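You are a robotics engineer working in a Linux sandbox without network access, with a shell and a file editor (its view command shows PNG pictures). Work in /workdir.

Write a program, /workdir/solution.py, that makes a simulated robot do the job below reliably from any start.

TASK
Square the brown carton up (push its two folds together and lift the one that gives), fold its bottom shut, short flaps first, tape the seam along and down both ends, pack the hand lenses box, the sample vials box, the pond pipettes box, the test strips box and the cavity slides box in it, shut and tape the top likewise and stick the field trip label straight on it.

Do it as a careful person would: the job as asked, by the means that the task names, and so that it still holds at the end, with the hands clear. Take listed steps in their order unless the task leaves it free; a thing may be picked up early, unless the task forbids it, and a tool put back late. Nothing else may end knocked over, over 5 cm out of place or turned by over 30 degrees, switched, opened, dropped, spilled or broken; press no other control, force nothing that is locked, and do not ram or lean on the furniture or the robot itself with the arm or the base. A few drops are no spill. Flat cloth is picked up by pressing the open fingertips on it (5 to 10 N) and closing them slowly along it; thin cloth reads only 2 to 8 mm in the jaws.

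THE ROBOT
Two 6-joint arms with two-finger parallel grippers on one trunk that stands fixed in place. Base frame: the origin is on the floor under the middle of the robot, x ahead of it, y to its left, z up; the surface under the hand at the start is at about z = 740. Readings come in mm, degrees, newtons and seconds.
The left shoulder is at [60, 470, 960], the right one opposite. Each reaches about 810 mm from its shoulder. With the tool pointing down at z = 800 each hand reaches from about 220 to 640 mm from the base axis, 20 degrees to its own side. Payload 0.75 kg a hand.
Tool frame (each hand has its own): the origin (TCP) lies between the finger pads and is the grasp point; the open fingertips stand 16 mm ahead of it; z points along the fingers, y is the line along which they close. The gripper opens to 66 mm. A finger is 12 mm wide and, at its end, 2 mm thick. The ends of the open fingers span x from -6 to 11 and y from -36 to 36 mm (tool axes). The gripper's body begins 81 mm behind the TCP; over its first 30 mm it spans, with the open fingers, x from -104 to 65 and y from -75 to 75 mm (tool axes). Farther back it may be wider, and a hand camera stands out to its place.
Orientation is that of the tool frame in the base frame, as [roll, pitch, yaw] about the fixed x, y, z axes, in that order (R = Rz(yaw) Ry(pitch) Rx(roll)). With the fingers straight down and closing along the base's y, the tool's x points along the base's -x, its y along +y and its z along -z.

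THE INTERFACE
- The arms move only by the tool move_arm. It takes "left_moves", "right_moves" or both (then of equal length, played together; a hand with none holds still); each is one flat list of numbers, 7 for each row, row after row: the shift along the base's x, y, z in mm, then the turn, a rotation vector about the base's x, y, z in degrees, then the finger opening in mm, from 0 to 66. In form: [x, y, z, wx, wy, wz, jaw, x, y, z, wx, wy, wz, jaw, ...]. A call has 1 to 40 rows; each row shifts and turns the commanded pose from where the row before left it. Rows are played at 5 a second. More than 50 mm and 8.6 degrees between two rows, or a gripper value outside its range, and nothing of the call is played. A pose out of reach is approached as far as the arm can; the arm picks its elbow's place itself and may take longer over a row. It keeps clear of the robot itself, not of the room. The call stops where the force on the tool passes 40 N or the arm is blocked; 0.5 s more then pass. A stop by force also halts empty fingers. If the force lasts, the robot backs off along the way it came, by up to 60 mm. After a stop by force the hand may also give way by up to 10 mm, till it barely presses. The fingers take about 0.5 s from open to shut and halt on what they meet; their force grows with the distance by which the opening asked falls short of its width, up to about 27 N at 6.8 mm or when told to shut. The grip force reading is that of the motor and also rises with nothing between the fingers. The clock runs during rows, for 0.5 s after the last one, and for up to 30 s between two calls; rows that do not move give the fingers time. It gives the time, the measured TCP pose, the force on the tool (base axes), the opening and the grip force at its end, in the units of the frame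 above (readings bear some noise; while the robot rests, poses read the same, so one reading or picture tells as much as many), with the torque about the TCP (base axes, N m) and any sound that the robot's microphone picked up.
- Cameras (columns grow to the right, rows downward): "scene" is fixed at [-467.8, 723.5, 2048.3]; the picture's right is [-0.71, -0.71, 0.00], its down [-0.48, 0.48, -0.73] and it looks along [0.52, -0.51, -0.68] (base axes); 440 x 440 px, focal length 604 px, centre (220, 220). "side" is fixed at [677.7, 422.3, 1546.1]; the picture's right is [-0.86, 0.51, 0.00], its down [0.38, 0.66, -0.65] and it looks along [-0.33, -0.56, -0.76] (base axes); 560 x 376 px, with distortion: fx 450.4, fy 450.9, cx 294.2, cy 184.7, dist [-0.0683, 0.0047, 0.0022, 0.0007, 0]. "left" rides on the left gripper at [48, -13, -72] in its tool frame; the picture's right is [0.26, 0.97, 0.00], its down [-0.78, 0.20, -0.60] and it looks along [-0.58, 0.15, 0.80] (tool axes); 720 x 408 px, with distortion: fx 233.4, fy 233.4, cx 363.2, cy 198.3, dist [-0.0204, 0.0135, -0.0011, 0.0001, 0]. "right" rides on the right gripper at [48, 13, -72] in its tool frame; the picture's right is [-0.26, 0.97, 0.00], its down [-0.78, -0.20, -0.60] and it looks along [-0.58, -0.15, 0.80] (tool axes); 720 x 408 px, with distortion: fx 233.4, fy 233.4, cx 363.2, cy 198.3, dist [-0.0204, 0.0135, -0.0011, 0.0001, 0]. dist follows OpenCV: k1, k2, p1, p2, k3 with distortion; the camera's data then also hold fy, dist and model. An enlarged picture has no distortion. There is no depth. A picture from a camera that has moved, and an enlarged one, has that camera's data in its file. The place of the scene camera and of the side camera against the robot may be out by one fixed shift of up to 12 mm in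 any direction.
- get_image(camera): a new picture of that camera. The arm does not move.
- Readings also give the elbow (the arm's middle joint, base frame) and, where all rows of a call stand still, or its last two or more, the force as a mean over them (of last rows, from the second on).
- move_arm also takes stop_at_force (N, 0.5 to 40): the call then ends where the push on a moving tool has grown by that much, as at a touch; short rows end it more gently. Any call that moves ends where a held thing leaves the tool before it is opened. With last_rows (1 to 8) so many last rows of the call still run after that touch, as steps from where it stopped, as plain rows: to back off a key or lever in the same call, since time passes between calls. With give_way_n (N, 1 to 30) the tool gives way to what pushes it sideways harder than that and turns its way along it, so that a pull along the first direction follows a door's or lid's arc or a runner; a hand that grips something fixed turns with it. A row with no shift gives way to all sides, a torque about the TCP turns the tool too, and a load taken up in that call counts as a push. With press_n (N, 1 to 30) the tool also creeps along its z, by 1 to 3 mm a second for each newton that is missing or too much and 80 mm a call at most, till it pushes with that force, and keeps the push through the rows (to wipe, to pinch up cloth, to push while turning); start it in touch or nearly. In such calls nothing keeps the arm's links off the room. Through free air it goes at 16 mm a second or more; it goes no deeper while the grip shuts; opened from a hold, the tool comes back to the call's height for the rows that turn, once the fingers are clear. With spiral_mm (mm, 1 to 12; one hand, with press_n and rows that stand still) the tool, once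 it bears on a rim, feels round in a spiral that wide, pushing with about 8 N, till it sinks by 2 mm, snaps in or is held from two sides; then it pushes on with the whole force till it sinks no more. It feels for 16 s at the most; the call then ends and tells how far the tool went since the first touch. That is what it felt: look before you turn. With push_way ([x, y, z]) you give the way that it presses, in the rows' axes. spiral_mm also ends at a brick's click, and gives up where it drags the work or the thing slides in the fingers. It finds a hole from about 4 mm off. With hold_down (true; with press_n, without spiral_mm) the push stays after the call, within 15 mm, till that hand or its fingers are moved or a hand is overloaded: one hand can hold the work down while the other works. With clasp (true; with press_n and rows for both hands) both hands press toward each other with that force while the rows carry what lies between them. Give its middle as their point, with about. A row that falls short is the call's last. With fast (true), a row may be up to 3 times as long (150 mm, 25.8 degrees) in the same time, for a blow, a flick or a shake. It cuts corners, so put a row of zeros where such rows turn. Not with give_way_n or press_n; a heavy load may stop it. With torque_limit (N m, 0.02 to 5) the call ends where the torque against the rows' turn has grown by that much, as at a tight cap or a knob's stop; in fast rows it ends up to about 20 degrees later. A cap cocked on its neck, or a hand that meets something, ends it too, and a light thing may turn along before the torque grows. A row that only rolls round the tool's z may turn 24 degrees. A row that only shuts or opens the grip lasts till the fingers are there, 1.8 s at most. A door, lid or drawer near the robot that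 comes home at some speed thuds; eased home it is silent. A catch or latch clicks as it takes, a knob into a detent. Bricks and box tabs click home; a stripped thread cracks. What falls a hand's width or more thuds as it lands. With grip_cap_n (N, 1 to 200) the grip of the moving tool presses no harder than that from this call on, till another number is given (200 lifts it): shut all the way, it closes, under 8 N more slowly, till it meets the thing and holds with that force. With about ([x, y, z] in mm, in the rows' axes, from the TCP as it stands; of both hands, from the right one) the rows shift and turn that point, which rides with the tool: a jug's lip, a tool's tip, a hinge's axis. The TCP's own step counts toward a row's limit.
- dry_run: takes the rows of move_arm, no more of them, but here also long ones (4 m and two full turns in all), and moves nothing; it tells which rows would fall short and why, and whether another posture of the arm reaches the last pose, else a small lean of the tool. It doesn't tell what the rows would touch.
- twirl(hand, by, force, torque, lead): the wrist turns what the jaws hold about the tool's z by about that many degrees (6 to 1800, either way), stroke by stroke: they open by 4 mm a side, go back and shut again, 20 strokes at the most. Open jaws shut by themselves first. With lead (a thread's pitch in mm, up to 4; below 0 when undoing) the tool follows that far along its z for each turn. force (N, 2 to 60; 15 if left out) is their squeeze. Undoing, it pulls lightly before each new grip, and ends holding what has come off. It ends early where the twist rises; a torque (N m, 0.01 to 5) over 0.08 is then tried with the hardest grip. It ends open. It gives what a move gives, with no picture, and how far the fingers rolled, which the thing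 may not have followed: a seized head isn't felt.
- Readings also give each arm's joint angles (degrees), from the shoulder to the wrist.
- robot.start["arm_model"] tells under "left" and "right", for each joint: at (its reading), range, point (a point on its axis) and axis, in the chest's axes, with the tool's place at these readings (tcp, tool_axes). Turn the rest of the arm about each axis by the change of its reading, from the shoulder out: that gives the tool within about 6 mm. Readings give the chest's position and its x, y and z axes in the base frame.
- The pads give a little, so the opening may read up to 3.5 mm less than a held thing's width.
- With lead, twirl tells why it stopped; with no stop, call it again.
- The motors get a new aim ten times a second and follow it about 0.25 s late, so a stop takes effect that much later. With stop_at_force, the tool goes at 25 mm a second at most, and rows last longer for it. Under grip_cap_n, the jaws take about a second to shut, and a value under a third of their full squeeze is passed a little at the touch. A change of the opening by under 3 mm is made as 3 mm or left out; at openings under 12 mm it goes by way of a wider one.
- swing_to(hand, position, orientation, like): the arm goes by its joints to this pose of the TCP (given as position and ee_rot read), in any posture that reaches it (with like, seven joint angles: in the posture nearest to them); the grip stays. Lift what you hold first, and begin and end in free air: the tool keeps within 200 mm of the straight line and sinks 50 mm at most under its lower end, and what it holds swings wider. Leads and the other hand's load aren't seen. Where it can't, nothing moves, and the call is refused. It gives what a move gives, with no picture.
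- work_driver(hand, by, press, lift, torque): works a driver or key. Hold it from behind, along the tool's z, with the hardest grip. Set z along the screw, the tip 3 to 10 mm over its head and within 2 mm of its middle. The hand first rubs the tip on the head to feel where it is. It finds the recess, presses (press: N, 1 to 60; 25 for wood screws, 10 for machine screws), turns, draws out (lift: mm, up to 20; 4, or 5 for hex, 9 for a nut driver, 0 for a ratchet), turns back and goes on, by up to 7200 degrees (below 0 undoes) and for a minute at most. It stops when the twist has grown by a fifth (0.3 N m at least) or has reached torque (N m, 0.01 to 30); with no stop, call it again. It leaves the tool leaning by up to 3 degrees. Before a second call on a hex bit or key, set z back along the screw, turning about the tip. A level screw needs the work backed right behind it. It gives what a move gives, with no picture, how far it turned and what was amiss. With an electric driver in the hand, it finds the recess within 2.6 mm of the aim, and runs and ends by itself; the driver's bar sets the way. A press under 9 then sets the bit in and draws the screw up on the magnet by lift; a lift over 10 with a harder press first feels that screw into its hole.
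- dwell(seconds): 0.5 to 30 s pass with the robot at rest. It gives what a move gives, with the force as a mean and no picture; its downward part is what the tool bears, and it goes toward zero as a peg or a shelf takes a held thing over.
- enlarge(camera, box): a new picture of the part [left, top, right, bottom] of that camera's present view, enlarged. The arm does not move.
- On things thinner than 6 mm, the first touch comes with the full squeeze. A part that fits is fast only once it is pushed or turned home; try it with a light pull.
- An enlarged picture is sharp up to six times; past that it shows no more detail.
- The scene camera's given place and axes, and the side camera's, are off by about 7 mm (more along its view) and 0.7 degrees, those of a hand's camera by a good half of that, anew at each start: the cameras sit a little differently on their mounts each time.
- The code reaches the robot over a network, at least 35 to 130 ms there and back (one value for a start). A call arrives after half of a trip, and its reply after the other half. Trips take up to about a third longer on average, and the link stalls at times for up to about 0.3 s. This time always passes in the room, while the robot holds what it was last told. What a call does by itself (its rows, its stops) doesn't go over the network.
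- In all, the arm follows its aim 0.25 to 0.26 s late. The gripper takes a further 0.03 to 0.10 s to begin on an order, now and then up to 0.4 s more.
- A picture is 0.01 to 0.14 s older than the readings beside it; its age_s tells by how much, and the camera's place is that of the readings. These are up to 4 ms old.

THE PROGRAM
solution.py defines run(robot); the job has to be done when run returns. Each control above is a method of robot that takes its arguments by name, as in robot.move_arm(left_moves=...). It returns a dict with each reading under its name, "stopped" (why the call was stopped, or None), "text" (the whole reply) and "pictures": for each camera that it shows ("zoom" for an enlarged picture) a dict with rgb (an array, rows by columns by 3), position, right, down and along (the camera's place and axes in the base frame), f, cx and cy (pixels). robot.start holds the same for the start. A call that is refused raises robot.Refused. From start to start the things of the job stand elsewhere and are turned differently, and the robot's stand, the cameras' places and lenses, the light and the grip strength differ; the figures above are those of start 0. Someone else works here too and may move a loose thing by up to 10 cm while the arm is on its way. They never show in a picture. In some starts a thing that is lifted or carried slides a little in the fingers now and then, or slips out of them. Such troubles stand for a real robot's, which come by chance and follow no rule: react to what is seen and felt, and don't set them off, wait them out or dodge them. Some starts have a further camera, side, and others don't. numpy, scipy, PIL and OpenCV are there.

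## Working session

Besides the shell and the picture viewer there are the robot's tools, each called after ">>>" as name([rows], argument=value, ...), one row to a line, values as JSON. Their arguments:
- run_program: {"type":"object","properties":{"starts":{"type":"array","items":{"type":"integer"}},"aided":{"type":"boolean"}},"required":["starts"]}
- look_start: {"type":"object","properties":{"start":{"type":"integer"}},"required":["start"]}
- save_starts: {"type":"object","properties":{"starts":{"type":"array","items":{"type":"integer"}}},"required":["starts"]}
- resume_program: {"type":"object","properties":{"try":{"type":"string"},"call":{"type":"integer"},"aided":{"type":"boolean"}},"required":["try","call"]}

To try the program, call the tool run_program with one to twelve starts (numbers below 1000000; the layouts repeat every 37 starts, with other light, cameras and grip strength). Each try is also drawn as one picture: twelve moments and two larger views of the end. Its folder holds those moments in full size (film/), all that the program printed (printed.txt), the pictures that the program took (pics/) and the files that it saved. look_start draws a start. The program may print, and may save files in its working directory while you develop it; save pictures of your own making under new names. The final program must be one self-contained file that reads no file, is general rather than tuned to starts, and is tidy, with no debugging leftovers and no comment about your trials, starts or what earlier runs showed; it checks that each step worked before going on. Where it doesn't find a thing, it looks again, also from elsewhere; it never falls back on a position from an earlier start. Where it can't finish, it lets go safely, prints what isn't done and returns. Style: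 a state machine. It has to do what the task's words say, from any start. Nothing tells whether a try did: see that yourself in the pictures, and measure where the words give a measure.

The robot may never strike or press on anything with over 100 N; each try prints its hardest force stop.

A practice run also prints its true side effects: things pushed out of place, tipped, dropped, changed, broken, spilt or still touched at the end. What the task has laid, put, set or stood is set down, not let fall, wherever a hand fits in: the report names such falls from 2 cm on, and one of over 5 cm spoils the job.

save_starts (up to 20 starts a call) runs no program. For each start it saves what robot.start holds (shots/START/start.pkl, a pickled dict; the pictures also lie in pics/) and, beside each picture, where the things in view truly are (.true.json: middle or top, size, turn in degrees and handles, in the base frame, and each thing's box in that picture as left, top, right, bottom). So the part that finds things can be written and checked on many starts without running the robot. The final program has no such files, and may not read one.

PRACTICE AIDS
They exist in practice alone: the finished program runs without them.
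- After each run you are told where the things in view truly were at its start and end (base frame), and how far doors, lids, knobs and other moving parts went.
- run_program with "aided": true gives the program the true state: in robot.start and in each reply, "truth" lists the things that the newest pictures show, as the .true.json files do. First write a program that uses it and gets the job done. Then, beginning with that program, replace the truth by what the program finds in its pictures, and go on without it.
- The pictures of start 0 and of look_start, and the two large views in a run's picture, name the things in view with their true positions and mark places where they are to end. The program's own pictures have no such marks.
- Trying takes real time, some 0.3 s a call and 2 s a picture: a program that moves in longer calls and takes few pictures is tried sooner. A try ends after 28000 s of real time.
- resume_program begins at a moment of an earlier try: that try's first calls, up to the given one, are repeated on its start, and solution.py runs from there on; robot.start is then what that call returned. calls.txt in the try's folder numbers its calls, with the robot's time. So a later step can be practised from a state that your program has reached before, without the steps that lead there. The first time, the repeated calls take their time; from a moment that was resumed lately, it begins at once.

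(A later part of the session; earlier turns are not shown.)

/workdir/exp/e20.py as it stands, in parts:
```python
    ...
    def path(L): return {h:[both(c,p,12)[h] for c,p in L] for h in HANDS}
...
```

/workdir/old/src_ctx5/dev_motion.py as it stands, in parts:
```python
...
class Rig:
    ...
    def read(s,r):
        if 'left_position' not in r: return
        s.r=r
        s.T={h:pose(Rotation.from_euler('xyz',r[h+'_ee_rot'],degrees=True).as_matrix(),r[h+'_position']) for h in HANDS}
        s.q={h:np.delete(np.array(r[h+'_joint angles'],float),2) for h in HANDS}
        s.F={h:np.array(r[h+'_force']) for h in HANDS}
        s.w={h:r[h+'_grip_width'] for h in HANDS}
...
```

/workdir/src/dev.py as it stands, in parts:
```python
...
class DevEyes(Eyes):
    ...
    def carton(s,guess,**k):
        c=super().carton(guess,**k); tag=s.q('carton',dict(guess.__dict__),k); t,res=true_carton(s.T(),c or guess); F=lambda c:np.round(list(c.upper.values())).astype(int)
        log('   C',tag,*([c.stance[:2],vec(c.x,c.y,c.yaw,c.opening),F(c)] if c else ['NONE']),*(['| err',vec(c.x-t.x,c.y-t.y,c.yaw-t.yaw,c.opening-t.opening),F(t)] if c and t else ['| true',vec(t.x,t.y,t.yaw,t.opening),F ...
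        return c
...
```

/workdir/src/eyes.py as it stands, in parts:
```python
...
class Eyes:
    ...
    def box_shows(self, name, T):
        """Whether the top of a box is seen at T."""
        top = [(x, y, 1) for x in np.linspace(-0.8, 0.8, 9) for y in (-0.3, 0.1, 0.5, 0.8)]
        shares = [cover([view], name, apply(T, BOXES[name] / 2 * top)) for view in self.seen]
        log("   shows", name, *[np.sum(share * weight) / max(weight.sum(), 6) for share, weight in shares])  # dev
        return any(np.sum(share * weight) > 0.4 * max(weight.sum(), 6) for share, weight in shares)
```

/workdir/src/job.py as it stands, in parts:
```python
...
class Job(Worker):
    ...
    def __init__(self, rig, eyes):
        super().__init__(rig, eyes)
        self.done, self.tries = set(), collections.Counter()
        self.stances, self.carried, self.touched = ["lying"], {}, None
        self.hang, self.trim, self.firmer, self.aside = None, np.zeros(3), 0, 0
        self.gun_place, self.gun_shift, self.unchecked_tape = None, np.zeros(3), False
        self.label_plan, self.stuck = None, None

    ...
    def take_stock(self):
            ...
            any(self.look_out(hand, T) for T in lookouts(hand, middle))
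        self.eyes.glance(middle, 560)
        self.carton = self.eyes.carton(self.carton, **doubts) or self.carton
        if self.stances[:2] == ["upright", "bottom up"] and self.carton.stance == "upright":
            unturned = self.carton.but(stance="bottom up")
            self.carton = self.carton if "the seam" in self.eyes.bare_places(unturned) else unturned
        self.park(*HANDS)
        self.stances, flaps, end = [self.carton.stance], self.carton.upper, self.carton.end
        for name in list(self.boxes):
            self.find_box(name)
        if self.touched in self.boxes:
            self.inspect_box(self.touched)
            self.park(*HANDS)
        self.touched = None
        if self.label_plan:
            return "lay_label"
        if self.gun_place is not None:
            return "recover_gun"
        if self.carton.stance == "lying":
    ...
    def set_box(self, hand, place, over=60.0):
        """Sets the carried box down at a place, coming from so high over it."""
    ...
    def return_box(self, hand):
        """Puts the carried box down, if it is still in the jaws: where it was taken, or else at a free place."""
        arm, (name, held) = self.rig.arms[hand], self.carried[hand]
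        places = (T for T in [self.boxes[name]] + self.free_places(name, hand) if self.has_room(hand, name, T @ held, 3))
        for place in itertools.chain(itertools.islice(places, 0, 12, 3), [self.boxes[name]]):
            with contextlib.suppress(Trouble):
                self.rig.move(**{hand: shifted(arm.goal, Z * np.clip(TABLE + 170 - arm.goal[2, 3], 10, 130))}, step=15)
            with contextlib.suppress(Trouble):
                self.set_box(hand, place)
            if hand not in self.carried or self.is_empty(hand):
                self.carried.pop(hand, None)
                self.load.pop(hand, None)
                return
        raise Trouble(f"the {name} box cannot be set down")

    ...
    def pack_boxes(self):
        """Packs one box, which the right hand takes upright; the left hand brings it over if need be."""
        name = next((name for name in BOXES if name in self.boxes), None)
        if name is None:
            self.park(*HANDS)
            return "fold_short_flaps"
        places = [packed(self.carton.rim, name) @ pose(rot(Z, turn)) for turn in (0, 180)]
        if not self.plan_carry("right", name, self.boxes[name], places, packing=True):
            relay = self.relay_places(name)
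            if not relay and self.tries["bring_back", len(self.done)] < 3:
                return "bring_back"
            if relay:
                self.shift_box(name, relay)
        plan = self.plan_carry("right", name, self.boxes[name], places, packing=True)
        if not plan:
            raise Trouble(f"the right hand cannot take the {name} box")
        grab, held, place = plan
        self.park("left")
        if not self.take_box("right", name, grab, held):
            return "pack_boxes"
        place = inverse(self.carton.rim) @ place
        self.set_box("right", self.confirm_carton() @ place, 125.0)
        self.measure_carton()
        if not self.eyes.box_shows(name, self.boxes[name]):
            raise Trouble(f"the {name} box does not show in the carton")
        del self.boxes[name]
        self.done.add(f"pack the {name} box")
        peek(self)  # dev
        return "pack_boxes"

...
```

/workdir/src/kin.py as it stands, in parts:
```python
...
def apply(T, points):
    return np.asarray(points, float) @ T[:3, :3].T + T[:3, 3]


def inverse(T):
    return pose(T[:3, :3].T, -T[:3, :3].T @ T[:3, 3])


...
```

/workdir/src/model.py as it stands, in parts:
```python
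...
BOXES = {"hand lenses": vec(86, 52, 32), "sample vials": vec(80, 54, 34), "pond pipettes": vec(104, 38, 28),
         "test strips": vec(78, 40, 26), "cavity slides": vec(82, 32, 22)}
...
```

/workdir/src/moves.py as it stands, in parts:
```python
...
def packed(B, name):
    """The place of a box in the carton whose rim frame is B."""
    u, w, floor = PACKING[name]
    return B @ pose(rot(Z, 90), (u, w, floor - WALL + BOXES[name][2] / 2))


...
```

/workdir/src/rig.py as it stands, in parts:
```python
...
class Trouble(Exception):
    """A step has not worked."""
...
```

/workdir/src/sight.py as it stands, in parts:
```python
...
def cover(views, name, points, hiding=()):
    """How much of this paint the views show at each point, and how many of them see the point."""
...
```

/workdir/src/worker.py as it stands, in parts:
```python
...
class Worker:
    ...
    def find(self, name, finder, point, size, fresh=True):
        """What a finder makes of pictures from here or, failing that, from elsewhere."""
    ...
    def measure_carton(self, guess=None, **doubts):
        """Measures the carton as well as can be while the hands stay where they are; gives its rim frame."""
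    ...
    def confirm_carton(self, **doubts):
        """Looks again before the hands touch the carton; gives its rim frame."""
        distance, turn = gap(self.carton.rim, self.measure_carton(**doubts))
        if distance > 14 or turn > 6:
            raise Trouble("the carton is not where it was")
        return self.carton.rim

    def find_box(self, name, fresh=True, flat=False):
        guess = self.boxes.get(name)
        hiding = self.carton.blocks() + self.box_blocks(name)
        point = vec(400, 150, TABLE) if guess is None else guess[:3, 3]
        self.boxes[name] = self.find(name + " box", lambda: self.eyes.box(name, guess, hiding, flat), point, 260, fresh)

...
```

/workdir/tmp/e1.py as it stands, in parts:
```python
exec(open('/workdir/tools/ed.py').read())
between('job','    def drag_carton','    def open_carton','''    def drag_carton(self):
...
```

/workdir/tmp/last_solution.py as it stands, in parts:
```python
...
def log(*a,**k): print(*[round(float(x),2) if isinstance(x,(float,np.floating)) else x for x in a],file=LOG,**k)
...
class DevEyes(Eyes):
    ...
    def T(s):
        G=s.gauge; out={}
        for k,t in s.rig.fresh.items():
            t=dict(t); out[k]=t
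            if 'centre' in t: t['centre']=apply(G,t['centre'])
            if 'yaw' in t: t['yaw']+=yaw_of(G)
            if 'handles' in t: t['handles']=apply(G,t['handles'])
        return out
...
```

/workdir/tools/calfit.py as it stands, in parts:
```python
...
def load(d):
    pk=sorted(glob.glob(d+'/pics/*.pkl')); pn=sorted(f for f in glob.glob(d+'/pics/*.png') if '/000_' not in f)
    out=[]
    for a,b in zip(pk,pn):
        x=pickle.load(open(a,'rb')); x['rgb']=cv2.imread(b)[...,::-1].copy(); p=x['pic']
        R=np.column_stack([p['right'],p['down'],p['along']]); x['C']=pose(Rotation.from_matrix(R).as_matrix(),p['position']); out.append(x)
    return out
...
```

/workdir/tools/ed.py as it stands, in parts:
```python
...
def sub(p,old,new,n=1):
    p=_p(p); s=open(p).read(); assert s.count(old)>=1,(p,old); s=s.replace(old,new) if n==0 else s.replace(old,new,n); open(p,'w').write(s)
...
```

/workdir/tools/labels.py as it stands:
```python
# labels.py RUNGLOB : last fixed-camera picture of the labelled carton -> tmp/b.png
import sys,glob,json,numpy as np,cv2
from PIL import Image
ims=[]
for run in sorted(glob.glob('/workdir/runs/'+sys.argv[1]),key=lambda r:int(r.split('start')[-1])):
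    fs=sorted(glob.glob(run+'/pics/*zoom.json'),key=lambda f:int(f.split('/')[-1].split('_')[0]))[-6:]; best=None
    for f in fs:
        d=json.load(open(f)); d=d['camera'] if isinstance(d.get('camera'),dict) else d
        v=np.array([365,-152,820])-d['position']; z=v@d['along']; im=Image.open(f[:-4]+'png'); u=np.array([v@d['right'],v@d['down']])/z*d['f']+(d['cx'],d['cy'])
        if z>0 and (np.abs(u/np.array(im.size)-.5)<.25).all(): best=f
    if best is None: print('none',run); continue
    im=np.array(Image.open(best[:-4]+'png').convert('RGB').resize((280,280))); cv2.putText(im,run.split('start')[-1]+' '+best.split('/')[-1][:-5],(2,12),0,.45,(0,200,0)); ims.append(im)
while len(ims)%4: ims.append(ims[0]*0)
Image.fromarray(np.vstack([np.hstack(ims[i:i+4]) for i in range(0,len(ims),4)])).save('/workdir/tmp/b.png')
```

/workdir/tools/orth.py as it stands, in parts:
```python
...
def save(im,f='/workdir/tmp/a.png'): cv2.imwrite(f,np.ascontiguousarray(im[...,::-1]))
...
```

View /workdir/tmp/a.png

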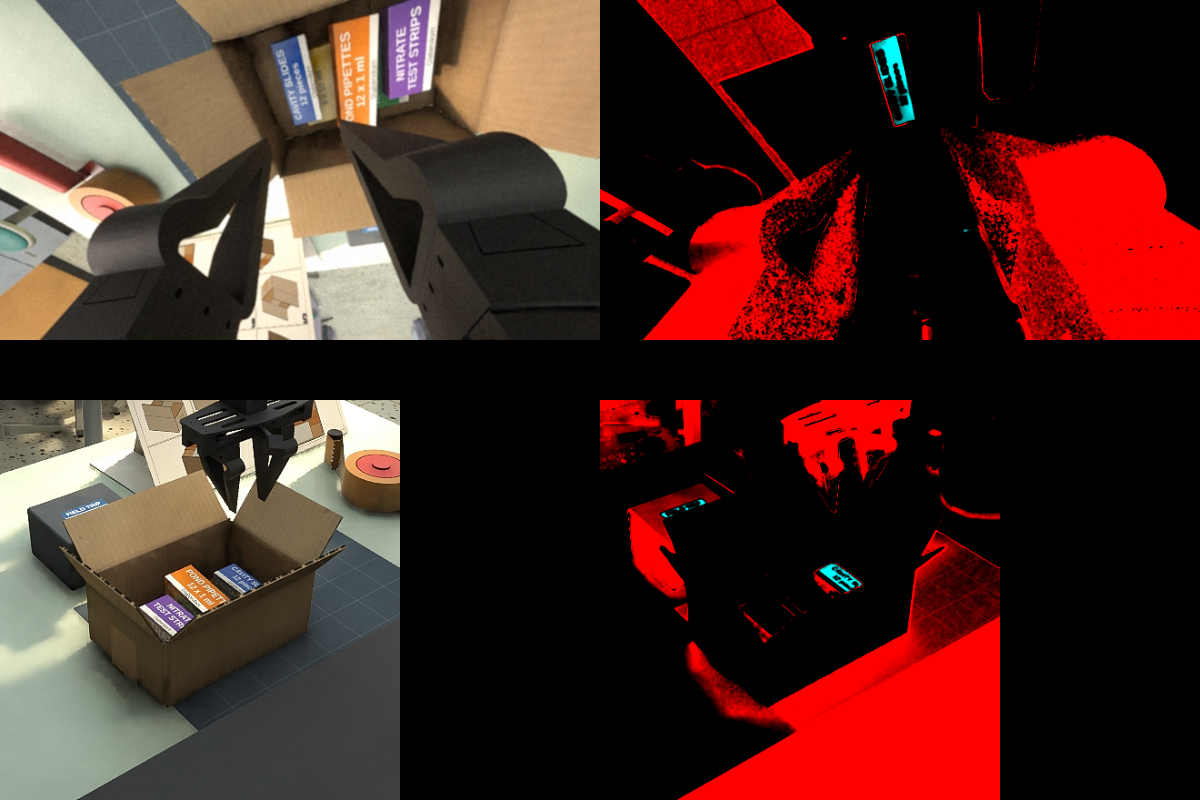

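```bash
cd /workdir && cat tools/ed.py && python3 - <<'E'
exec(open('tools/ed.py').read())
sub('eyes','''        """Whether the top of a box is seen at T."""
        top = [(x, y, 1) for x in np.linspace(-0.8, 0.8, 9) for y in (-0.3, 0.1, 0.5, 0.8)]
        shares = [cover([view], name, apply(T, BOXES[name] / 2 * top)) for view in self.seen]
        log("   shows", name, *[np.sum(share * weight) / max(weight.sum(), 6) for share, weight in shares])  # dev
        return any(np.sum(share * weight) > 0.4 * max(weight.sum(), 6) for share, weight in shares)
''','''        """Whether a box's colour is seen, between its lettering, along the top that it would have at T."""
        top = apply(T, BOXES[name] / 2 * [(x, y, 1) for x in np.linspace(-0.8, 0.8, 9) for y in np.linspace(-1, 1, 15)])
        shown = [np.multiply(*cover([view], name, top)).reshape(9, -1) for view in self.seen]
        log("   shows", name, *[np.sort(rows)[:, -4:].mean() for rows in shown])  # dev
        return any(np.sort(rows)[:, -4:].mean() > 0.4 for rows in shown)
''')
sub('job','''        place = inverse(self.carton.rim) @ place
        self.set_box("right", self.confirm_carton() @ place, 125.0)
        self.measure_carton()
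        if not self.eyes.box_shows(name, self.boxes[name]):
            raise Trouble(f"the {name} box does not show in the carton")
        del self.boxes[name]
''','''        place, self.unchecked_box = inverse(self.carton.rim) @ place, name
        self.set_box("right", self.confirm_carton() @ place, 125.0)
        return "check_box"

    def check_box(self):
        """Looks whether the box that was let go of in the carton lies at its place there."""
        place = packed(self.measure_carton(), self.unchecked_box)
        name, self.unchecked_box = self.unchecked_box, None
        self.find(f"packed {name} box", lambda: self.eyes.box_shows(name, place) or None, place[:3, 3], 260, fresh=False)
        del self.boxes[name]
''')
sub('job','''        self.stances, self.carried, self.touched = ["lying"], {}, None
''','''        self.stances, self.carried, self.touched, self.unchecked_box = ["lying"], {}, None, None
''')
sub('job','''        for name in list(self.boxes):
            self.find_box(name)
        if self.touched''','''        if self.unchecked_box:
            return "check_box"
        for name in list(self.boxes):
            self.find_box(name)
        if self.touched''')
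sub('job','''        arm, (name, held) = self.rig.arms[hand], self.carried[hand]
        places = (T for T in [self.boxes[name]]''','''        arm, (name, held), self.unchecked_box = self.rig.arms[hand], self.carried[hand], None
        places = (T for T in [self.boxes[name]]''')
E
cat runs/175_start466638/printed.txt; grep -n "def take_box" -A44 src/job.py; grep -n "def pull_box" -A30 src/job.py
```

```text
def _p(p): return '/workdir/src/'+p+('' if p.endswith('.py') else '.py')
def sub(p,old,new,n=1):
    p=_p(p); s=open(p).read(); assert s.count(old)>=1,(p,old); s=s.replace(old,new) if n==0 else s.replace(old,new,n); open(p,'w').write(s)
def between(p,a,b,new):
    p=_p(p); s=open(p).read(); i=s.index(a); j=s.index(b,i) if b else len(s); open(p,'w').write(s[:i]+new+s[j:])
pack_boxes: a move fell short: stopped in row 4 (left hand): the force on the tool passed its limit at 46 N (the readings are from after the stop); the commanded pose is now the measured one
The job is done.
458:    def take_box(self, hand, name, grab, held):
459-        """Picks a box up; gives False if a last look shows that it needs another grip."""
460-        rig, size, before = self.rig, BOXES[name], self.boxes[name]
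461-        self.begin(hand, [shifted(before @ grab, 60 * Z), before @ grab], OPEN)
462-        self.busy.add(hand)
463-        if before[2, 2] > 0.5:
464-            self.find_box(name, flat=True)
465-        distance, turn = gap(before, self.boxes[name])
466-        if distance > 14 or turn > 10:
467-            self.busy.discard(hand)
468-            self.tries["take_box", name] += 1
469-            if self.tries["take_box", name] % 3 == 0:
470-                raise Trouble(f"the {name} box is not where it was")
471-            return False
472-        self.touched = name
473-        pick = self.straddle(hand, name, self.boxes[name] @ grab)
474-        rig.grip(hand, SHUT, rows=6, grip_cap_n=BOX_GRIP_N)
475-        if not self.has_across(hand, name, held):
476-            raise Trouble(f"the {name} box is not in the jaws")
477-        self.carried[hand], self.load[hand] = (name, held), apply(inverse(held), skin(-size / 2, size / 2))
478-        rig.move(**{hand: [shifted(pick, 12 * Z), shifted(pick, 60 * Z)]}, step=15, hold=1)
479-        if not self.has_across(hand, name, held):
480-            raise Trouble(f"the {name} box does not sit in the jaws")
481-        return True
482-
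483-    def set_box(self, hand, place, over=60.0):
484-        """Sets the carried box down at a place, coming from so high over it."""
485-        rig, (name, held) = self.rig, self.carried[hand]
486-        self.begin(hand, [shifted(place @ held, over * Z), place @ held], without=[name])
487-        if self.is_empty(hand):
488-            raise Trouble(f"the {name} box has left the jaws")
489-        seen = self.eyes.box_in_hand(hand, name, held)
490-        if seen is not None and gap(seen, held)[0] > 4:
491-            held = seen
492-            self.carried[hand] = name, held
493-        put = place @ held
494-        rig.move(**{hand: [shifted(put, over * Z), shifted(put, 40 * Z)]}, step=20, hold=1)
495-        rig.settle(hand, tries=1, within=1.5)
496-        rig.move(**{hand: put}, step=8, hold=1)
497-        if rig.arms[hand].pose[2, 3] > put[2, 3] + 3:
498-            rig.settle(hand, tries=1)
499-        log("   put", name, rig.arms[hand].pose[:3, 3] - put[:3, 3])  # dev
500-        if rig.arms[hand].pose[2, 3] > put[2, 3] + 9:
501-            raise Trouble(f"something is in the way of the {name} box")
502-        rig.grip(hand, min(BOXES[name][1] + 8, OPEN), grip_cap_n=FULL_GRIP_N)
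539:    def pull_box(self, name):
540-        """Draws a box that no grip reaches toward the left arm, with the fingertips on its top."""
541-        T, size, others = self.boxes[name], BOXES[name], self.things(name)[1:]
542-        sides = apply(T, skin(-size / 2, size / 2, 15.0))
543-        for way, shift in box_pulls(T, size):
544-            lane = np.vstack([sides + share * shift for share in np.linspace(0.15, 1, 6)])
545-            if (clearance(lane, others) > 6 and lane[:, 0].min() > self.edge + 10 and best_posture("left", way)[1] > 0
546-                    and min(clearance(apply(P, hand_skin(SHUT)), others) for P in way) > 2):
547-                self.park("right")
548-                self.begin("left", way, SHUT)
549-                self.rig.move(left=way[1:3], step=6, hold=1)
550-                self.rig.move(left=way[3:], step=8)
551-                self.boxes[name] = shifted(T, 0.8 * shift)
552-                self.find_box(name)
553-                return True
554-        return False
555-
556-    def plan_topple(self, name):
557-        """A hand and a grip for a box that stands on a long side, and a way to tip it over, there or at a free place."""
558-        T, size, others = self.boxes[name], BOXES[name][[0, 2, 1]], self.things(name)[1:]
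559-        S = pose(frame(Z, x=np.cross(T[:3, 2], Z)), T[:3, 3])
560-        grips = ((hand, grab, held) for (grab, held), hand in itertools.product(box_grips(size), HANDS)
561-                 if self.has_room(hand, name, S @ grab, 3))
562-        places = [S] + [shifted(P, Z * (S[2, 3] - P[2, 3])) for P in self.free_places(name)]
563-        for P, (hand, grab, held) in itertools.product(places, itertools.islice(grips, 24)):
564-            foot, fallen = apply(P, -size / 2 * (0, 1, 1)), shifted(P, -size[2] / 1.2 * P[:3, 1])
565-            way = [placed(rot(P[:3, 0], angle), foot, foot + 2 * Z) @ P @ held for angle in (0, 16, 32, 46)]
566-            way = [shifted(way[0], 60 * Z), *way, way[-1] @ pose(None, -60 * Z)]
567-            fingers = np.vstack([apply(W, hand_skin(size[1] + 12)) for W in way])
568-            if (best_posture(hand, way)[1] > 3 and clearance(fingers, others) > 5 and fingers[:, 2].min() > TABLE + 2
569-                    and clearance(apply(fallen, skin(-size / 2, size / 2)), others) > 10 and fallen[0, 3] > self.edge + 35):
```

```bash
cd /workdir && python3 tools/ends.py 'runs/175_*' ; python3 tools/labels.py 'runs/175_*'; head -30 tools/ends.py
```

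```text
0
# ends.py RUNGLOB : for runs of the clean build: the hand pictures of each tape check, and the last fixed picture -> tmp/a.png
import sys,glob,json,numpy as np,cv2
from PIL import Image
rows=[]
for run in sorted(glob.glob('/workdir/runs/'+sys.argv[1]),key=lambda r:int(r.split('start')[-1])):
    found=[]
    for f in sorted(glob.glob(run+'/pics/*_right.json')+glob.glob(run+'/pics/*_left.json'),key=lambda f:int(f.split('/')[-1].split('_')[0])):
        d=json.load(open(f)); d=d.get('camera',d) if isinstance(d.get('camera'),dict) else d; a,p=np.array(d['along']),np.array(d['position']); s=1 if '_right' in f else -1
        if s*a[1]>.75 and -.4<a[2]<.05 and 850<p[2]<1010 and d['down'][2]>.8: found.append((int(f.split('/')[-1].split('_')[0]),s,f[:-4]+'png'))
    pairs=[(l,r) for l,r in zip(found,found[1:]) if l[1]<0<r[1] and r[0]-l[0]<4]
    for l,r in pairs:
        ims=[]
        for n,s,f in (l,r):
            im=np.array(Image.open(f).convert('RGB'))[::-1,::-1][190:408,215:505].astype(float)
            im=np.clip(255*(im/255)**.75,0,255).astype('uint8').copy(); cv2.putText(im,f"{run.split('start')[-1]} #{n}",(2,12),0,.45,(0,255,0)); ims.append(im)
        rows.append(np.hstack(ims))
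print(len(rows))
while len(rows)%2: rows.append(rows[0]*0)
Image.fromarray(np.vstack([np.hstack(rows[i:i+2]) for i in range(0,len(rows),2)])).save('/workdir/tmp/a.png')Traceback (most recent call last):
  File "/workdir/tools/ends.py", line 19, in <module>
    Image.fromarray(np.vstack([np.hstack(rows[i:i+2]) for i in range(0,len(rows),2)])).save('/workdir/tmp/a.png')
                    ~~~~~~~~~^^^^^^^^^^^^^^^^^^^^^^^^^^^^^^^^^^^^^^^^^^^^^^^^^^^^^^^^
    return _nx.concatenate(arrs, 0, dtype=dtype, casting=casting)
           ~~~~~~~~~~~~~~~^^^^^^^^^^^^^^^^^^^^^^^^^^^^^^^^^^^^^^^
ValueError: need at least one array to concatenate
Traceback (most recent call last):
  File "/workdir/tools/labels.py", line 14, in <module>
    Image.fromarray(np.vstack([np.hstack(ims[i:i+4]) for i in range(0,len(ims),4)])).save('/workdir/tmp/b.png')
                    ~~~~~~~~~^^^^^^^^^^^^^^^^^^^^^^^^^^^^^^^^^^^^^^^^^^^^^^^^^^^^^^
ValueError: need at least one array to concatenate
```

```bash
cd /workdir && python3 tools/ends.py '175_*' ; python3 tools/labels.py '175_*'; python3 -c "
from PIL import Image
for f in 'ab':
    im=Image.open(f'tmp/{f}.png'); print(im.size)
im=Image.open('tmp/a.png'); w,h=im.size; H=(h//218+1)//2*218
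o=Image.new('RGB',(2*w,H)); o.paste(im.crop((0,0,w,H)),(0,0)); o.paste(im.crop((0,H,w,h)),(w,0)); o.thumbnail((1900,1400)); o.save('tmp/a.png')"
```

```text
23
(1160, 2616)
(1120, 840)
```

View /workdir/tmp/a.png

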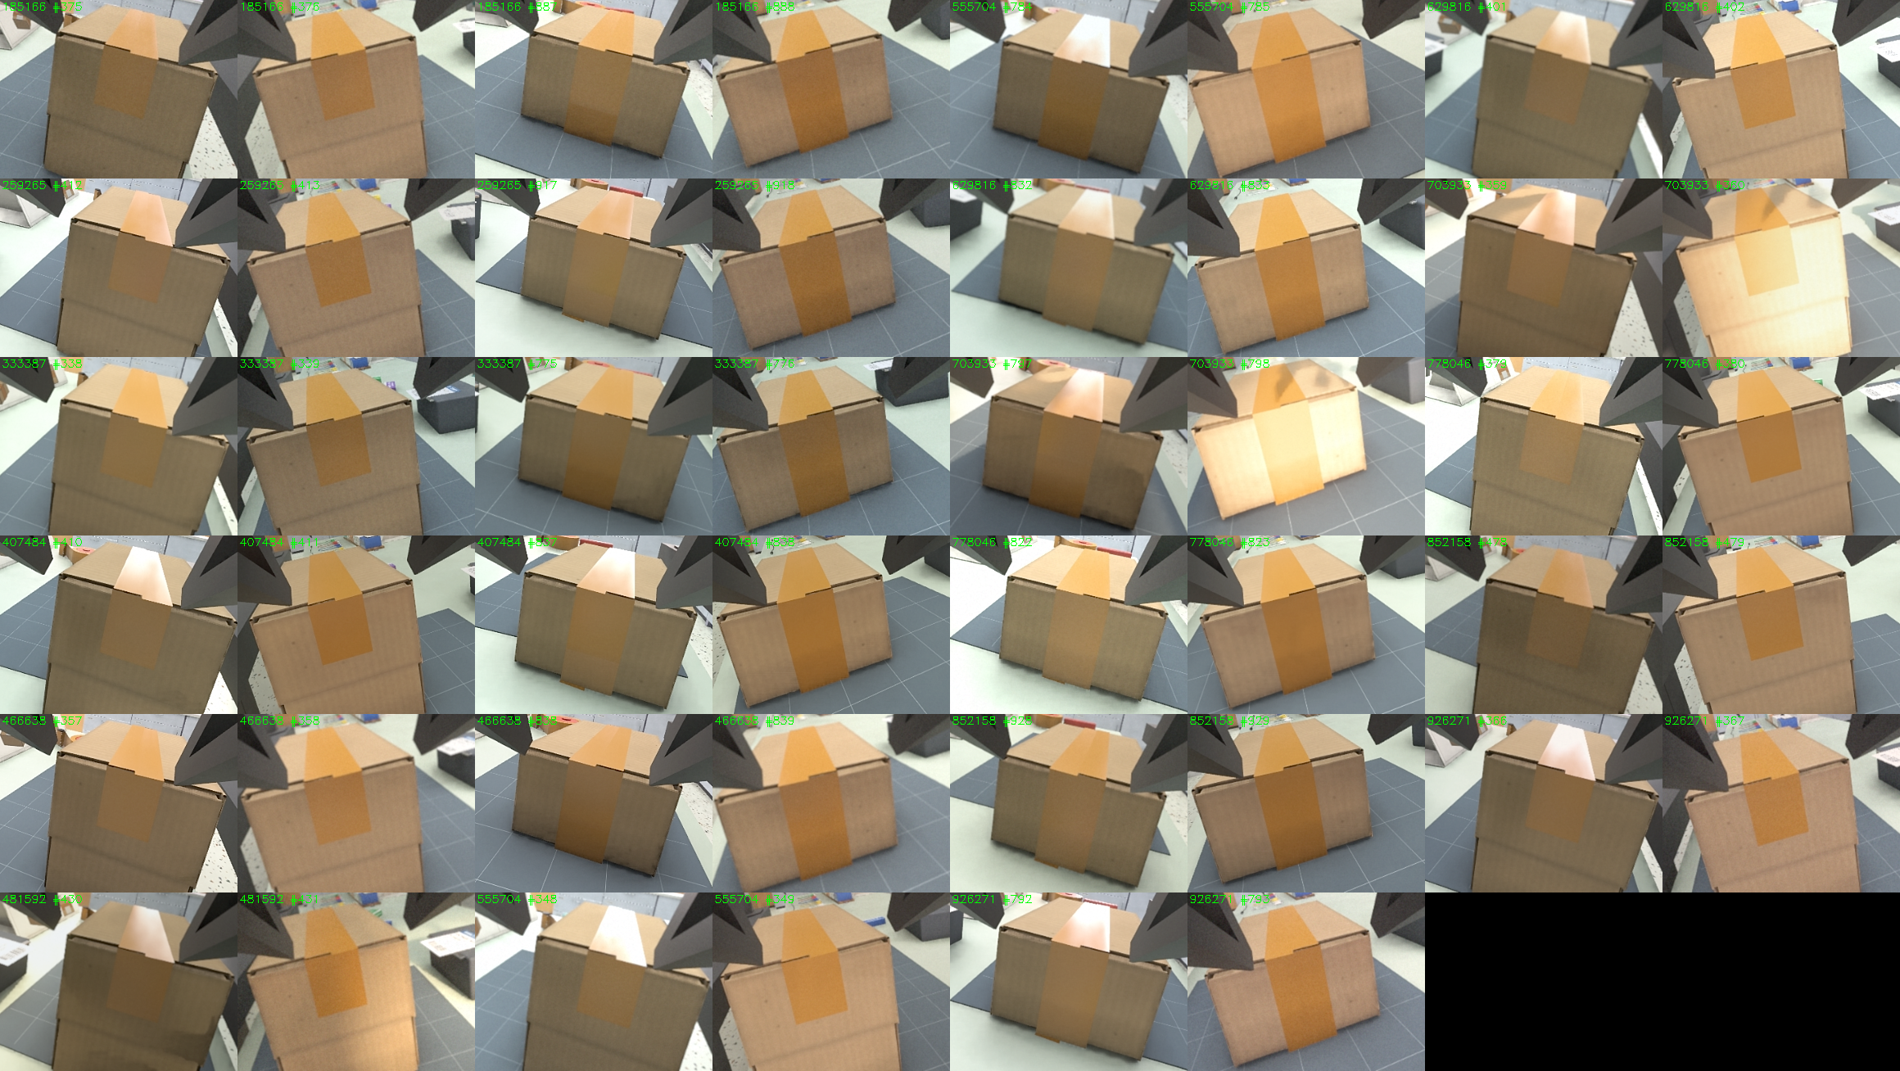

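View /workdir/tmp/b.png

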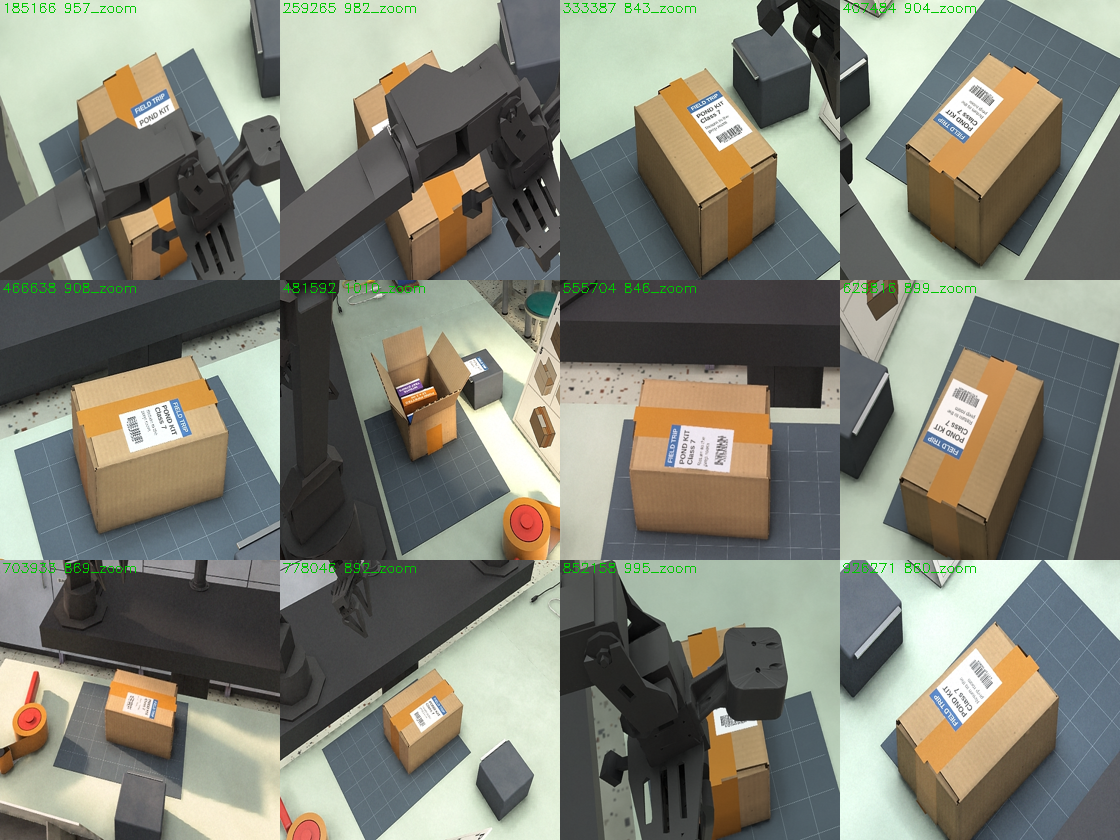

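```bash
cd /workdir && grep -n "def straddle" -A32 src/job.py; python3 - <<'E'
import json,glob,os,numpy as np
fs=sorted(glob.glob('runs/175_start466638/pics/*_left.json'),key=lambda f:int(os.path.basename(f).split('_')[0]))
for f in fs:
    n=int(os.path.basename(f).split('_')[0])
    d=json.load(open(f))
    if 400<n<720: print(n,np.round(d['position']).astype(int),end='; ')
E
```

```text
442:    def straddle(self, hand, name, aim):
443-        """Lowers the open fingers round a box, a little to either side if one lands on it; gives the pose reached."""
444-        rig = self.rig
445-        for aside in (0, 5, -5):
446-            pick = aim @ pose(None, aside * Y)
447-            rig.move(**{hand: [shifted(rig.arms[hand].goal, 20 * Z)] * bool(aside) + [shifted(pick, 22 * Z)]}, step=20)
448-            rig.settle(hand, tries=1, within=2.0)
449-            rig.move(**{hand: pick}, step=10, hold=1)
450-            if rig.arms[hand].pose[2, 3] < pick[2, 3] + 6:
451-                rig.settle(hand, tries=1, within=3.0)
452-            log("   pick", name, rig.arms[hand].pose[:3, 3] - pick[:3, 3])  # dev
453-            peek_box(self, hand, name, pick)  # dev
454-            if rig.arms[hand].pose[2, 3] < pick[2, 3] + 3:
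455-                return pick
456-        raise Trouble(f"the fingers land on the {name} box")
457-
458-    def take_box(self, hand, name, grab, held):
459-        """Picks a box up; gives False if a last look shows that it needs another grip."""
460-        rig, size, before = self.rig, BOXES[name], self.boxes[name]
461-        self.begin(hand, [shifted(before @ grab, 60 * Z), before @ grab], OPEN)
462-        self.busy.add(hand)
463-        if before[2, 2] > 0.5:
464-            self.find_box(name, flat=True)
465-        distance, turn = gap(before, self.boxes[name])
466-        if distance > 14 or turn > 10:
467-            self.busy.discard(hand)
468-            self.tries["take_box", name] += 1
469-            if self.tries["take_box", name] % 3 == 0:
470-                raise Trouble(f"the {name} box is not where it was")
471-            return False
472-        self.touched = name
473-        pick = self.straddle(hand, name, self.boxes[name] @ grab)
474-        rig.grip(hand, SHUT, rows=6, grip_cap_n=BOX_GRIP_N)
407 [222 -57 991]; 413 [353 387 905]; 424 [278  32 899]; 431 [279  29 894]; 460 [492 212 903]; 469 [277  35 902]; 475 [280  36 896]; 505 [297 296 900]; 514 [ 228  411 1141]; 520 [ 238   69 1025]; 553 [246 332 902]; 562 [279  33 895]; 568 [281  29 892]; 597 [454 155 896]; 605 [277  34 894]; 612 [280  30 886]; 643 [320 224 891]; 652 [279  34 890]; 658 [281  36 885]; 689 [354 121 825]; 697 [350  11 850]; 702 [350  11 848]; 708 [354  44 950]; 
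```

```bash
cd /workdir && ls runs/175_start466638/pics | grep png | sort -n | awk -F_ '$1>=503 && $1<=556' | tr '\n' ' '; python3 - <<'E'
from PIL import Image
import glob,os
R='runs/175_start466638/pics/'
fs=[f for n in (505,506,507,508,509,510,511,512,553) for f in glob.glob(R+f'{n}_*.png')]
W=Image.new('RGB',(1500,1020))
for i,f in enumerate(fs[:9]):
    im=Image.open(f).convert('RGB'); im.thumbnail((500,340)); W.paste(im,((i%3)*500,(i//3)*340)); print(f)
W.save('tmp/a.png')
E
```

```text
505_left.png 506_zoom.png 507_zoom.png 514_left.png 515_zoom.png 516_zoom.png 520_left.png 521_right.png 522_zoom.png 523_zoom.png 526_zoom.png 527_zoom.png 528_zoom.png 529_zoom.png 530_zoom.png 531_zoom.png 532_zoom.png 533_zoom.png 534_zoom.png 535_zoom.png 536_zoom.png 537_zoom.png 539_zoom.png 540_zoom.png 541_zoom.png 543_zoom.png 544_zoom.png 545_zoom.png 547_zoom.png 548_zoom.png 549_zoom.png 553_left.png 554_zoom.png 555_zoom.png runs/175_start466638/pics/505_left.png
runs/175_start466638/pics/506_zoom.png
runs/175_start466638/pics/507_zoom.png
runs/175_start466638/pics/553_left.png
```

View /workdir/tmp/a.png

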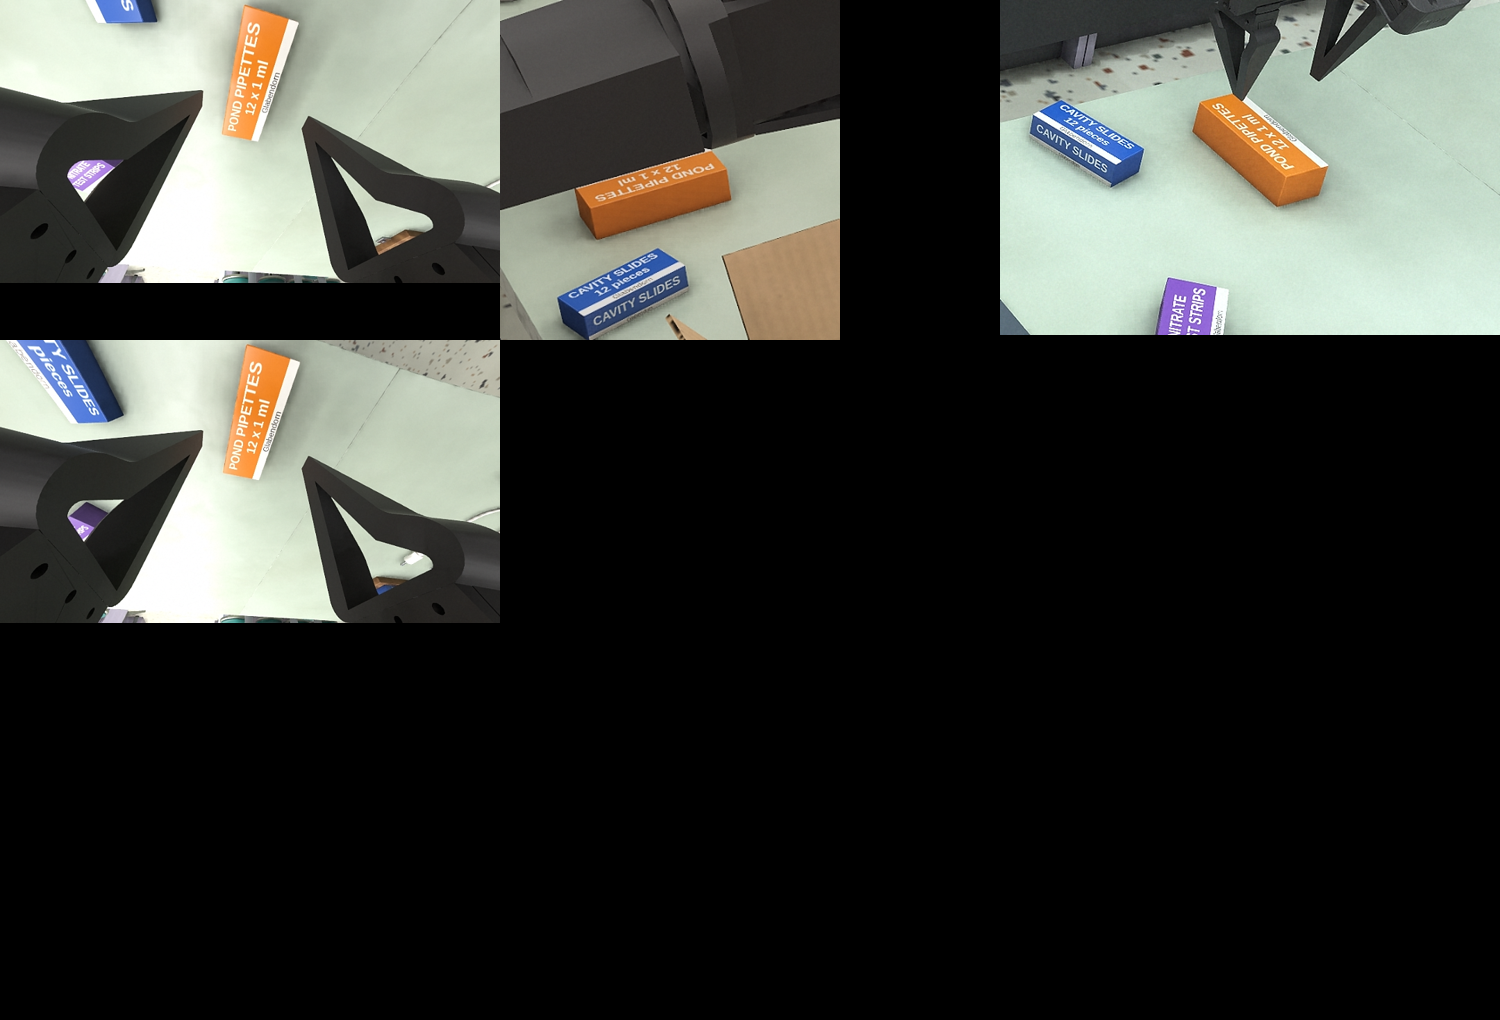

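```bash
cd /workdir && for s in 185166 259265 481592; do cat runs/175_start$s/printed.txt | head -3; python3 - $s <<'E'
import json,glob,os,sys,numpy as np
R=f'runs/175_start{sys.argv[1]}/pics/'
fs=sorted(glob.glob(R+'*_left.json')+glob.glob(R+'*_right.json'),key=lambda f:int(os.path.basename(f).split('_')[0]))
for f in fs:
    n=int(os.path.basename(f).split('_')[0])
    d=json.load(open(f))
    if 40<n<130 : print(n,f.split('_')[-1][0],np.round(d['position']).astype(int),end='; ')
print()
E
done; grep -n "def move" -A32 src/rig.py
```

```text
pack_boxes: the hand lenses box is not in the jaws
The job is done.
47 l [269 142 894]; 60 l [249 250 898]; 67 l [247 251 893]; 72 l [375  94 903]; 82 l [285 319 903]; 89 l [283 320 904]; 93 l [479 118 904]; 104 l [403 348 903]; 112 l [403 348 897]; 118 r [ 468 -320  914]; 128 r [ 306 -309  931]; 
clear_site: a move fell short: stopped in row 6 (left hand): the held thing left the tool; the commanded pose is now the measured one
pack_boxes: the sample vials box is not in the jaws
The job is done.
47 l [284 178 901]; 58 l [473 247 898]; 66 l [465 249 896]; 70 l [363  77 906]; 86 r [ 247 -472 1138]; 92 l [253 -39 986]; 93 r [ 144 -393  994]; 
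clear_site: the pond pipettes box is not in the jaws
pack_boxes: the cavity slides box does not show in the carton
take_stock: the cavity slides box is not to be seen
48 l [298 163 900]; 63 r [ 255 -472 1141]; 69 l [287 -55 991]; 70 r [ 188 -378  994]; 108 l [356 212 900]; 118 l [387 207 901]; 124 l [387 207 900]; 128 l [275  80 897]; 
140:    def move(self, left=None, right=None, step=30.0, turn=6.0, jaw=None, hold=0, **options):
141-        """Straight moves through a pose or a list of poses for each hand, in steps of so many mm and degrees a row."""
142-        paths = {hand: [p] if isinstance(p, np.ndarray) else list(p)
143-                 for hand, p in zip(HANDS, (left, right)) if p is not None}
144-        for hand, opening in (jaw or {}).items():
145-            self.arms[hand].jaw = float(opening)
146-            paths.setdefault(hand, [self.arms[hand].goal])
147-        tracks = {hand: [self.arms[hand].goal_joints] for hand in paths}
148-        at = {hand: self.arms[hand].goal for hand in paths}
149-        for leg in range(max(len(path) for path in paths.values())):
150-            to = {hand: path[min(leg, len(path) - 1)] for hand, path in paths.items()}
151-            gaps = np.array([gap(at[hand], to[hand]) for hand in paths]) / (step, turn)
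152-            count = max(1, int(np.ceil(gaps.max() - 1e-6)))
153-            for hand, track in tracks.items():
154-                for k in range(1, count + 1):
155-                    q = nearest_posture(hand, blend(at[hand], to[hand], k / count), track[-1])
156-                    if q is None or np.any(q < JOINT_LOW - 3) or np.any(q > JOINT_HIGH + 3):
157-                        raise Trouble(f"the {hand} arm cannot reach {to[hand][:3, 3].round()}")
158-                    track.append(q)
159-            at = to
160-        self.drive({hand: track[1:] for hand, track in tracks.items()}, hold, **options)
161-
162-    def sweep(self, ways, hold=0):
163-        """Moves arms by their joints through lists of true postures."""
164-        tracks = {hand: [self.arms[hand].goal_joints] for hand in ways}
165-        for ends in zip(*ways.values()):
166-            count = 1.0
167-            for (hand, track), end in zip(tracks.items(), ends):
168-                poses = [forward(hand, q)[0] for q in np.linspace(track[-1], end, 13)]
169-                gaps = np.array([gap(A, B) for A, B in zip(poses, poses[1:])]) / (38.0, 6.5)
170-                count = max(count, 12 * gaps.max(), np.abs(end - track[-1]).max() / 9.0)
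171-            for track, end in zip(tracks.values(), ends):
172-                track += list(np.linspace(track[-1], end, int(np.ceil(count)) + 1)[1:])
```

```bash
cd /workdir && python3 - <<'E'
import json,glob,os,sys,numpy as np
from PIL import Image,ImageDraw
def lst(s,a,b):
    R=f'runs/175_start{s}/pics/'
    fs=sorted(glob.glob(R+'*_left.json')+glob.glob(R+'*_right.json'),key=lambda f:int(os.path.basename(f).split('_')[0]))
    for f in fs:
        n=int(os.path.basename(f).split('_')[0])
        d=json.load(open(f))
        if a<n<b : print(n,f.split('_')[-1][0],np.round(d['position']).astype(int),end='; ')
    print()
lst(185166,425,520); lst(259265,460,620)
E
grep -n "def box_grips" -A22 src/moves.py; grep -n "def has_across" -A10 src/job.py
```

```text
431 l [280 321 905]; 439 l [270  21 900]; 445 l [274  19 897]; 451 r [256  28 903]; 462 l [ 238  411 1139]; 467 l [ 240   58 1026]; 468 r [ 187 -316 1033]; 477 l [147 277 998]; 486 l [146 278 998]; 509 l [365  24 901]; 518 l [271  22 900]; 
461 l [230 -55 995]; 462 r [ 463 -197 1011]; 467 l [309 362 908]; 475 l [284 131 905]; 481 l [284 129 905]; 487 r [296 116 906]; 497 r [299 114 897]; 503 r [308 -92 977]; 511 r [305 -92 976]; 516 l [469 358 909]; 524 l [304  54 904]; 530 l [303  53 905]; 535 r [280  37 905]; 548 l [ 234  415 1141]; 553 l [ 244   70 1030]; 554 r [ 179 -314 1032]; 588 l [379  61 913]; 598 l [273  62 913]; 603 l [275  65 911]; 610 r [296 119 906]; 619 r [301 119 905]; 
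142:def box_grips(size, upright=False):
143-    """Ways to take a box, the plainest first: the tool in the box's frame before and after the jaws have squared it."""
144-    def tool(twist, tip, lean, turn):
145-        axes = rot(Z, twist) @ rot(Y, lean) @ rot(X, tip) @ frame(-Z, x=X) @ rot(Z, turn)
146-        return placed(axes, FINGERTIP, (0, 0, size[2] / 2 - 14))
147-
148-    twists, tips, leans = (np.union1d(a, np.negative(a)) for a in ((0, 12, 24, 32, 38), (0, 7, 14), (0, 15, 30, 42, 50)))
149-    ways = itertools.product(twists, tips, leans, (0, 180))
150-    for twist, tip, lean, turn in sorted(ways, key=lambda w: abs(w[0]) / 6 + abs(w[1]) / 4 + abs(w[2]) / 15):
151-        if upright and (tip or lean or abs(twist) > 24) or size[1] / np.cos(np.radians(twist)) + abs(twist) / 5 > 59:
152-            continue
153-        yield tool(twist, tip, lean, turn), tool(0, 0, lean, turn)
154-
155-
156-def box_pulls(T, size):
157-    """Ways to draw the box at T nearer with the shut left fingers on its top: their poses, and the shift of the box."""
158-    top = apply(T, size[2] / 2 * Z)
159-    for length, swerve, dip in itertools.product((90, 55), (0, 25, -25, 50, -50), (55, 45, 35)):
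160-        axes, shift = aimed(bearing("left", top), dip, 90), -length * heading(bearing("left", top) + swerve)
161-        over, first, last = (placed(axes, FINGERTIP, at) for at in (top + 45 * Z, top, top + shift))
162-        yield [over, first, pushing("left", first, -7 * Z), pushing("left", last, 4 * unit(shift) - 7 * Z),
163-               last, shifted(last, 45 * Z)], shift
164-
438:    def has_across(self, hand, name, held):
439-        """Whether the jaws stand as wide as the box is in this grip."""
440-        return abs(self.rig.arms[hand].width - np.abs(held[:3, 1]) @ BOXES[name] + 1) < 5
441-
442-    def straddle(self, hand, name, aim):
443-        """Lowers the open fingers round a box, a little to either side if one lands on it; gives the pose reached."""
444-        rig = self.rig
445-        for aside in (0, 5, -5):
446-            pick = aim @ pose(None, aside * Y)
447-            rig.move(**{hand: [shifted(rig.arms[hand].goal, 20 * Z)] * bool(aside) + [shifted(pick, 22 * Z)]}, step=20)
448-            rig.settle(hand, tries=1, within=2.0)
```

```bash
cd /workdir && python3 - <<'E'
from PIL import Image,ImageDraw
import glob,os
sets=[(185166,(451,453,467)),(259265,(535,537,553)),(481592,(48,50,69))]
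W=Image.new('RGB',(1380,810))
for r,(s,ns) in enumerate(sets):
    for c,n in enumerate(ns):
        f=glob.glob(f'runs/175_start{s}/pics/{n:03d}_*.png')
        if not f: continue
        im=Image.open(f[0]).convert('RGB'); im.thumbnail((460,270)); ImageDraw.Draw(im).text((3,3),f'{s} {n}',fill=(255,0,0)); W.paste(im,(c*460,r*270))
W.save('tmp/a.png')
E
```

```text
(no output)
```

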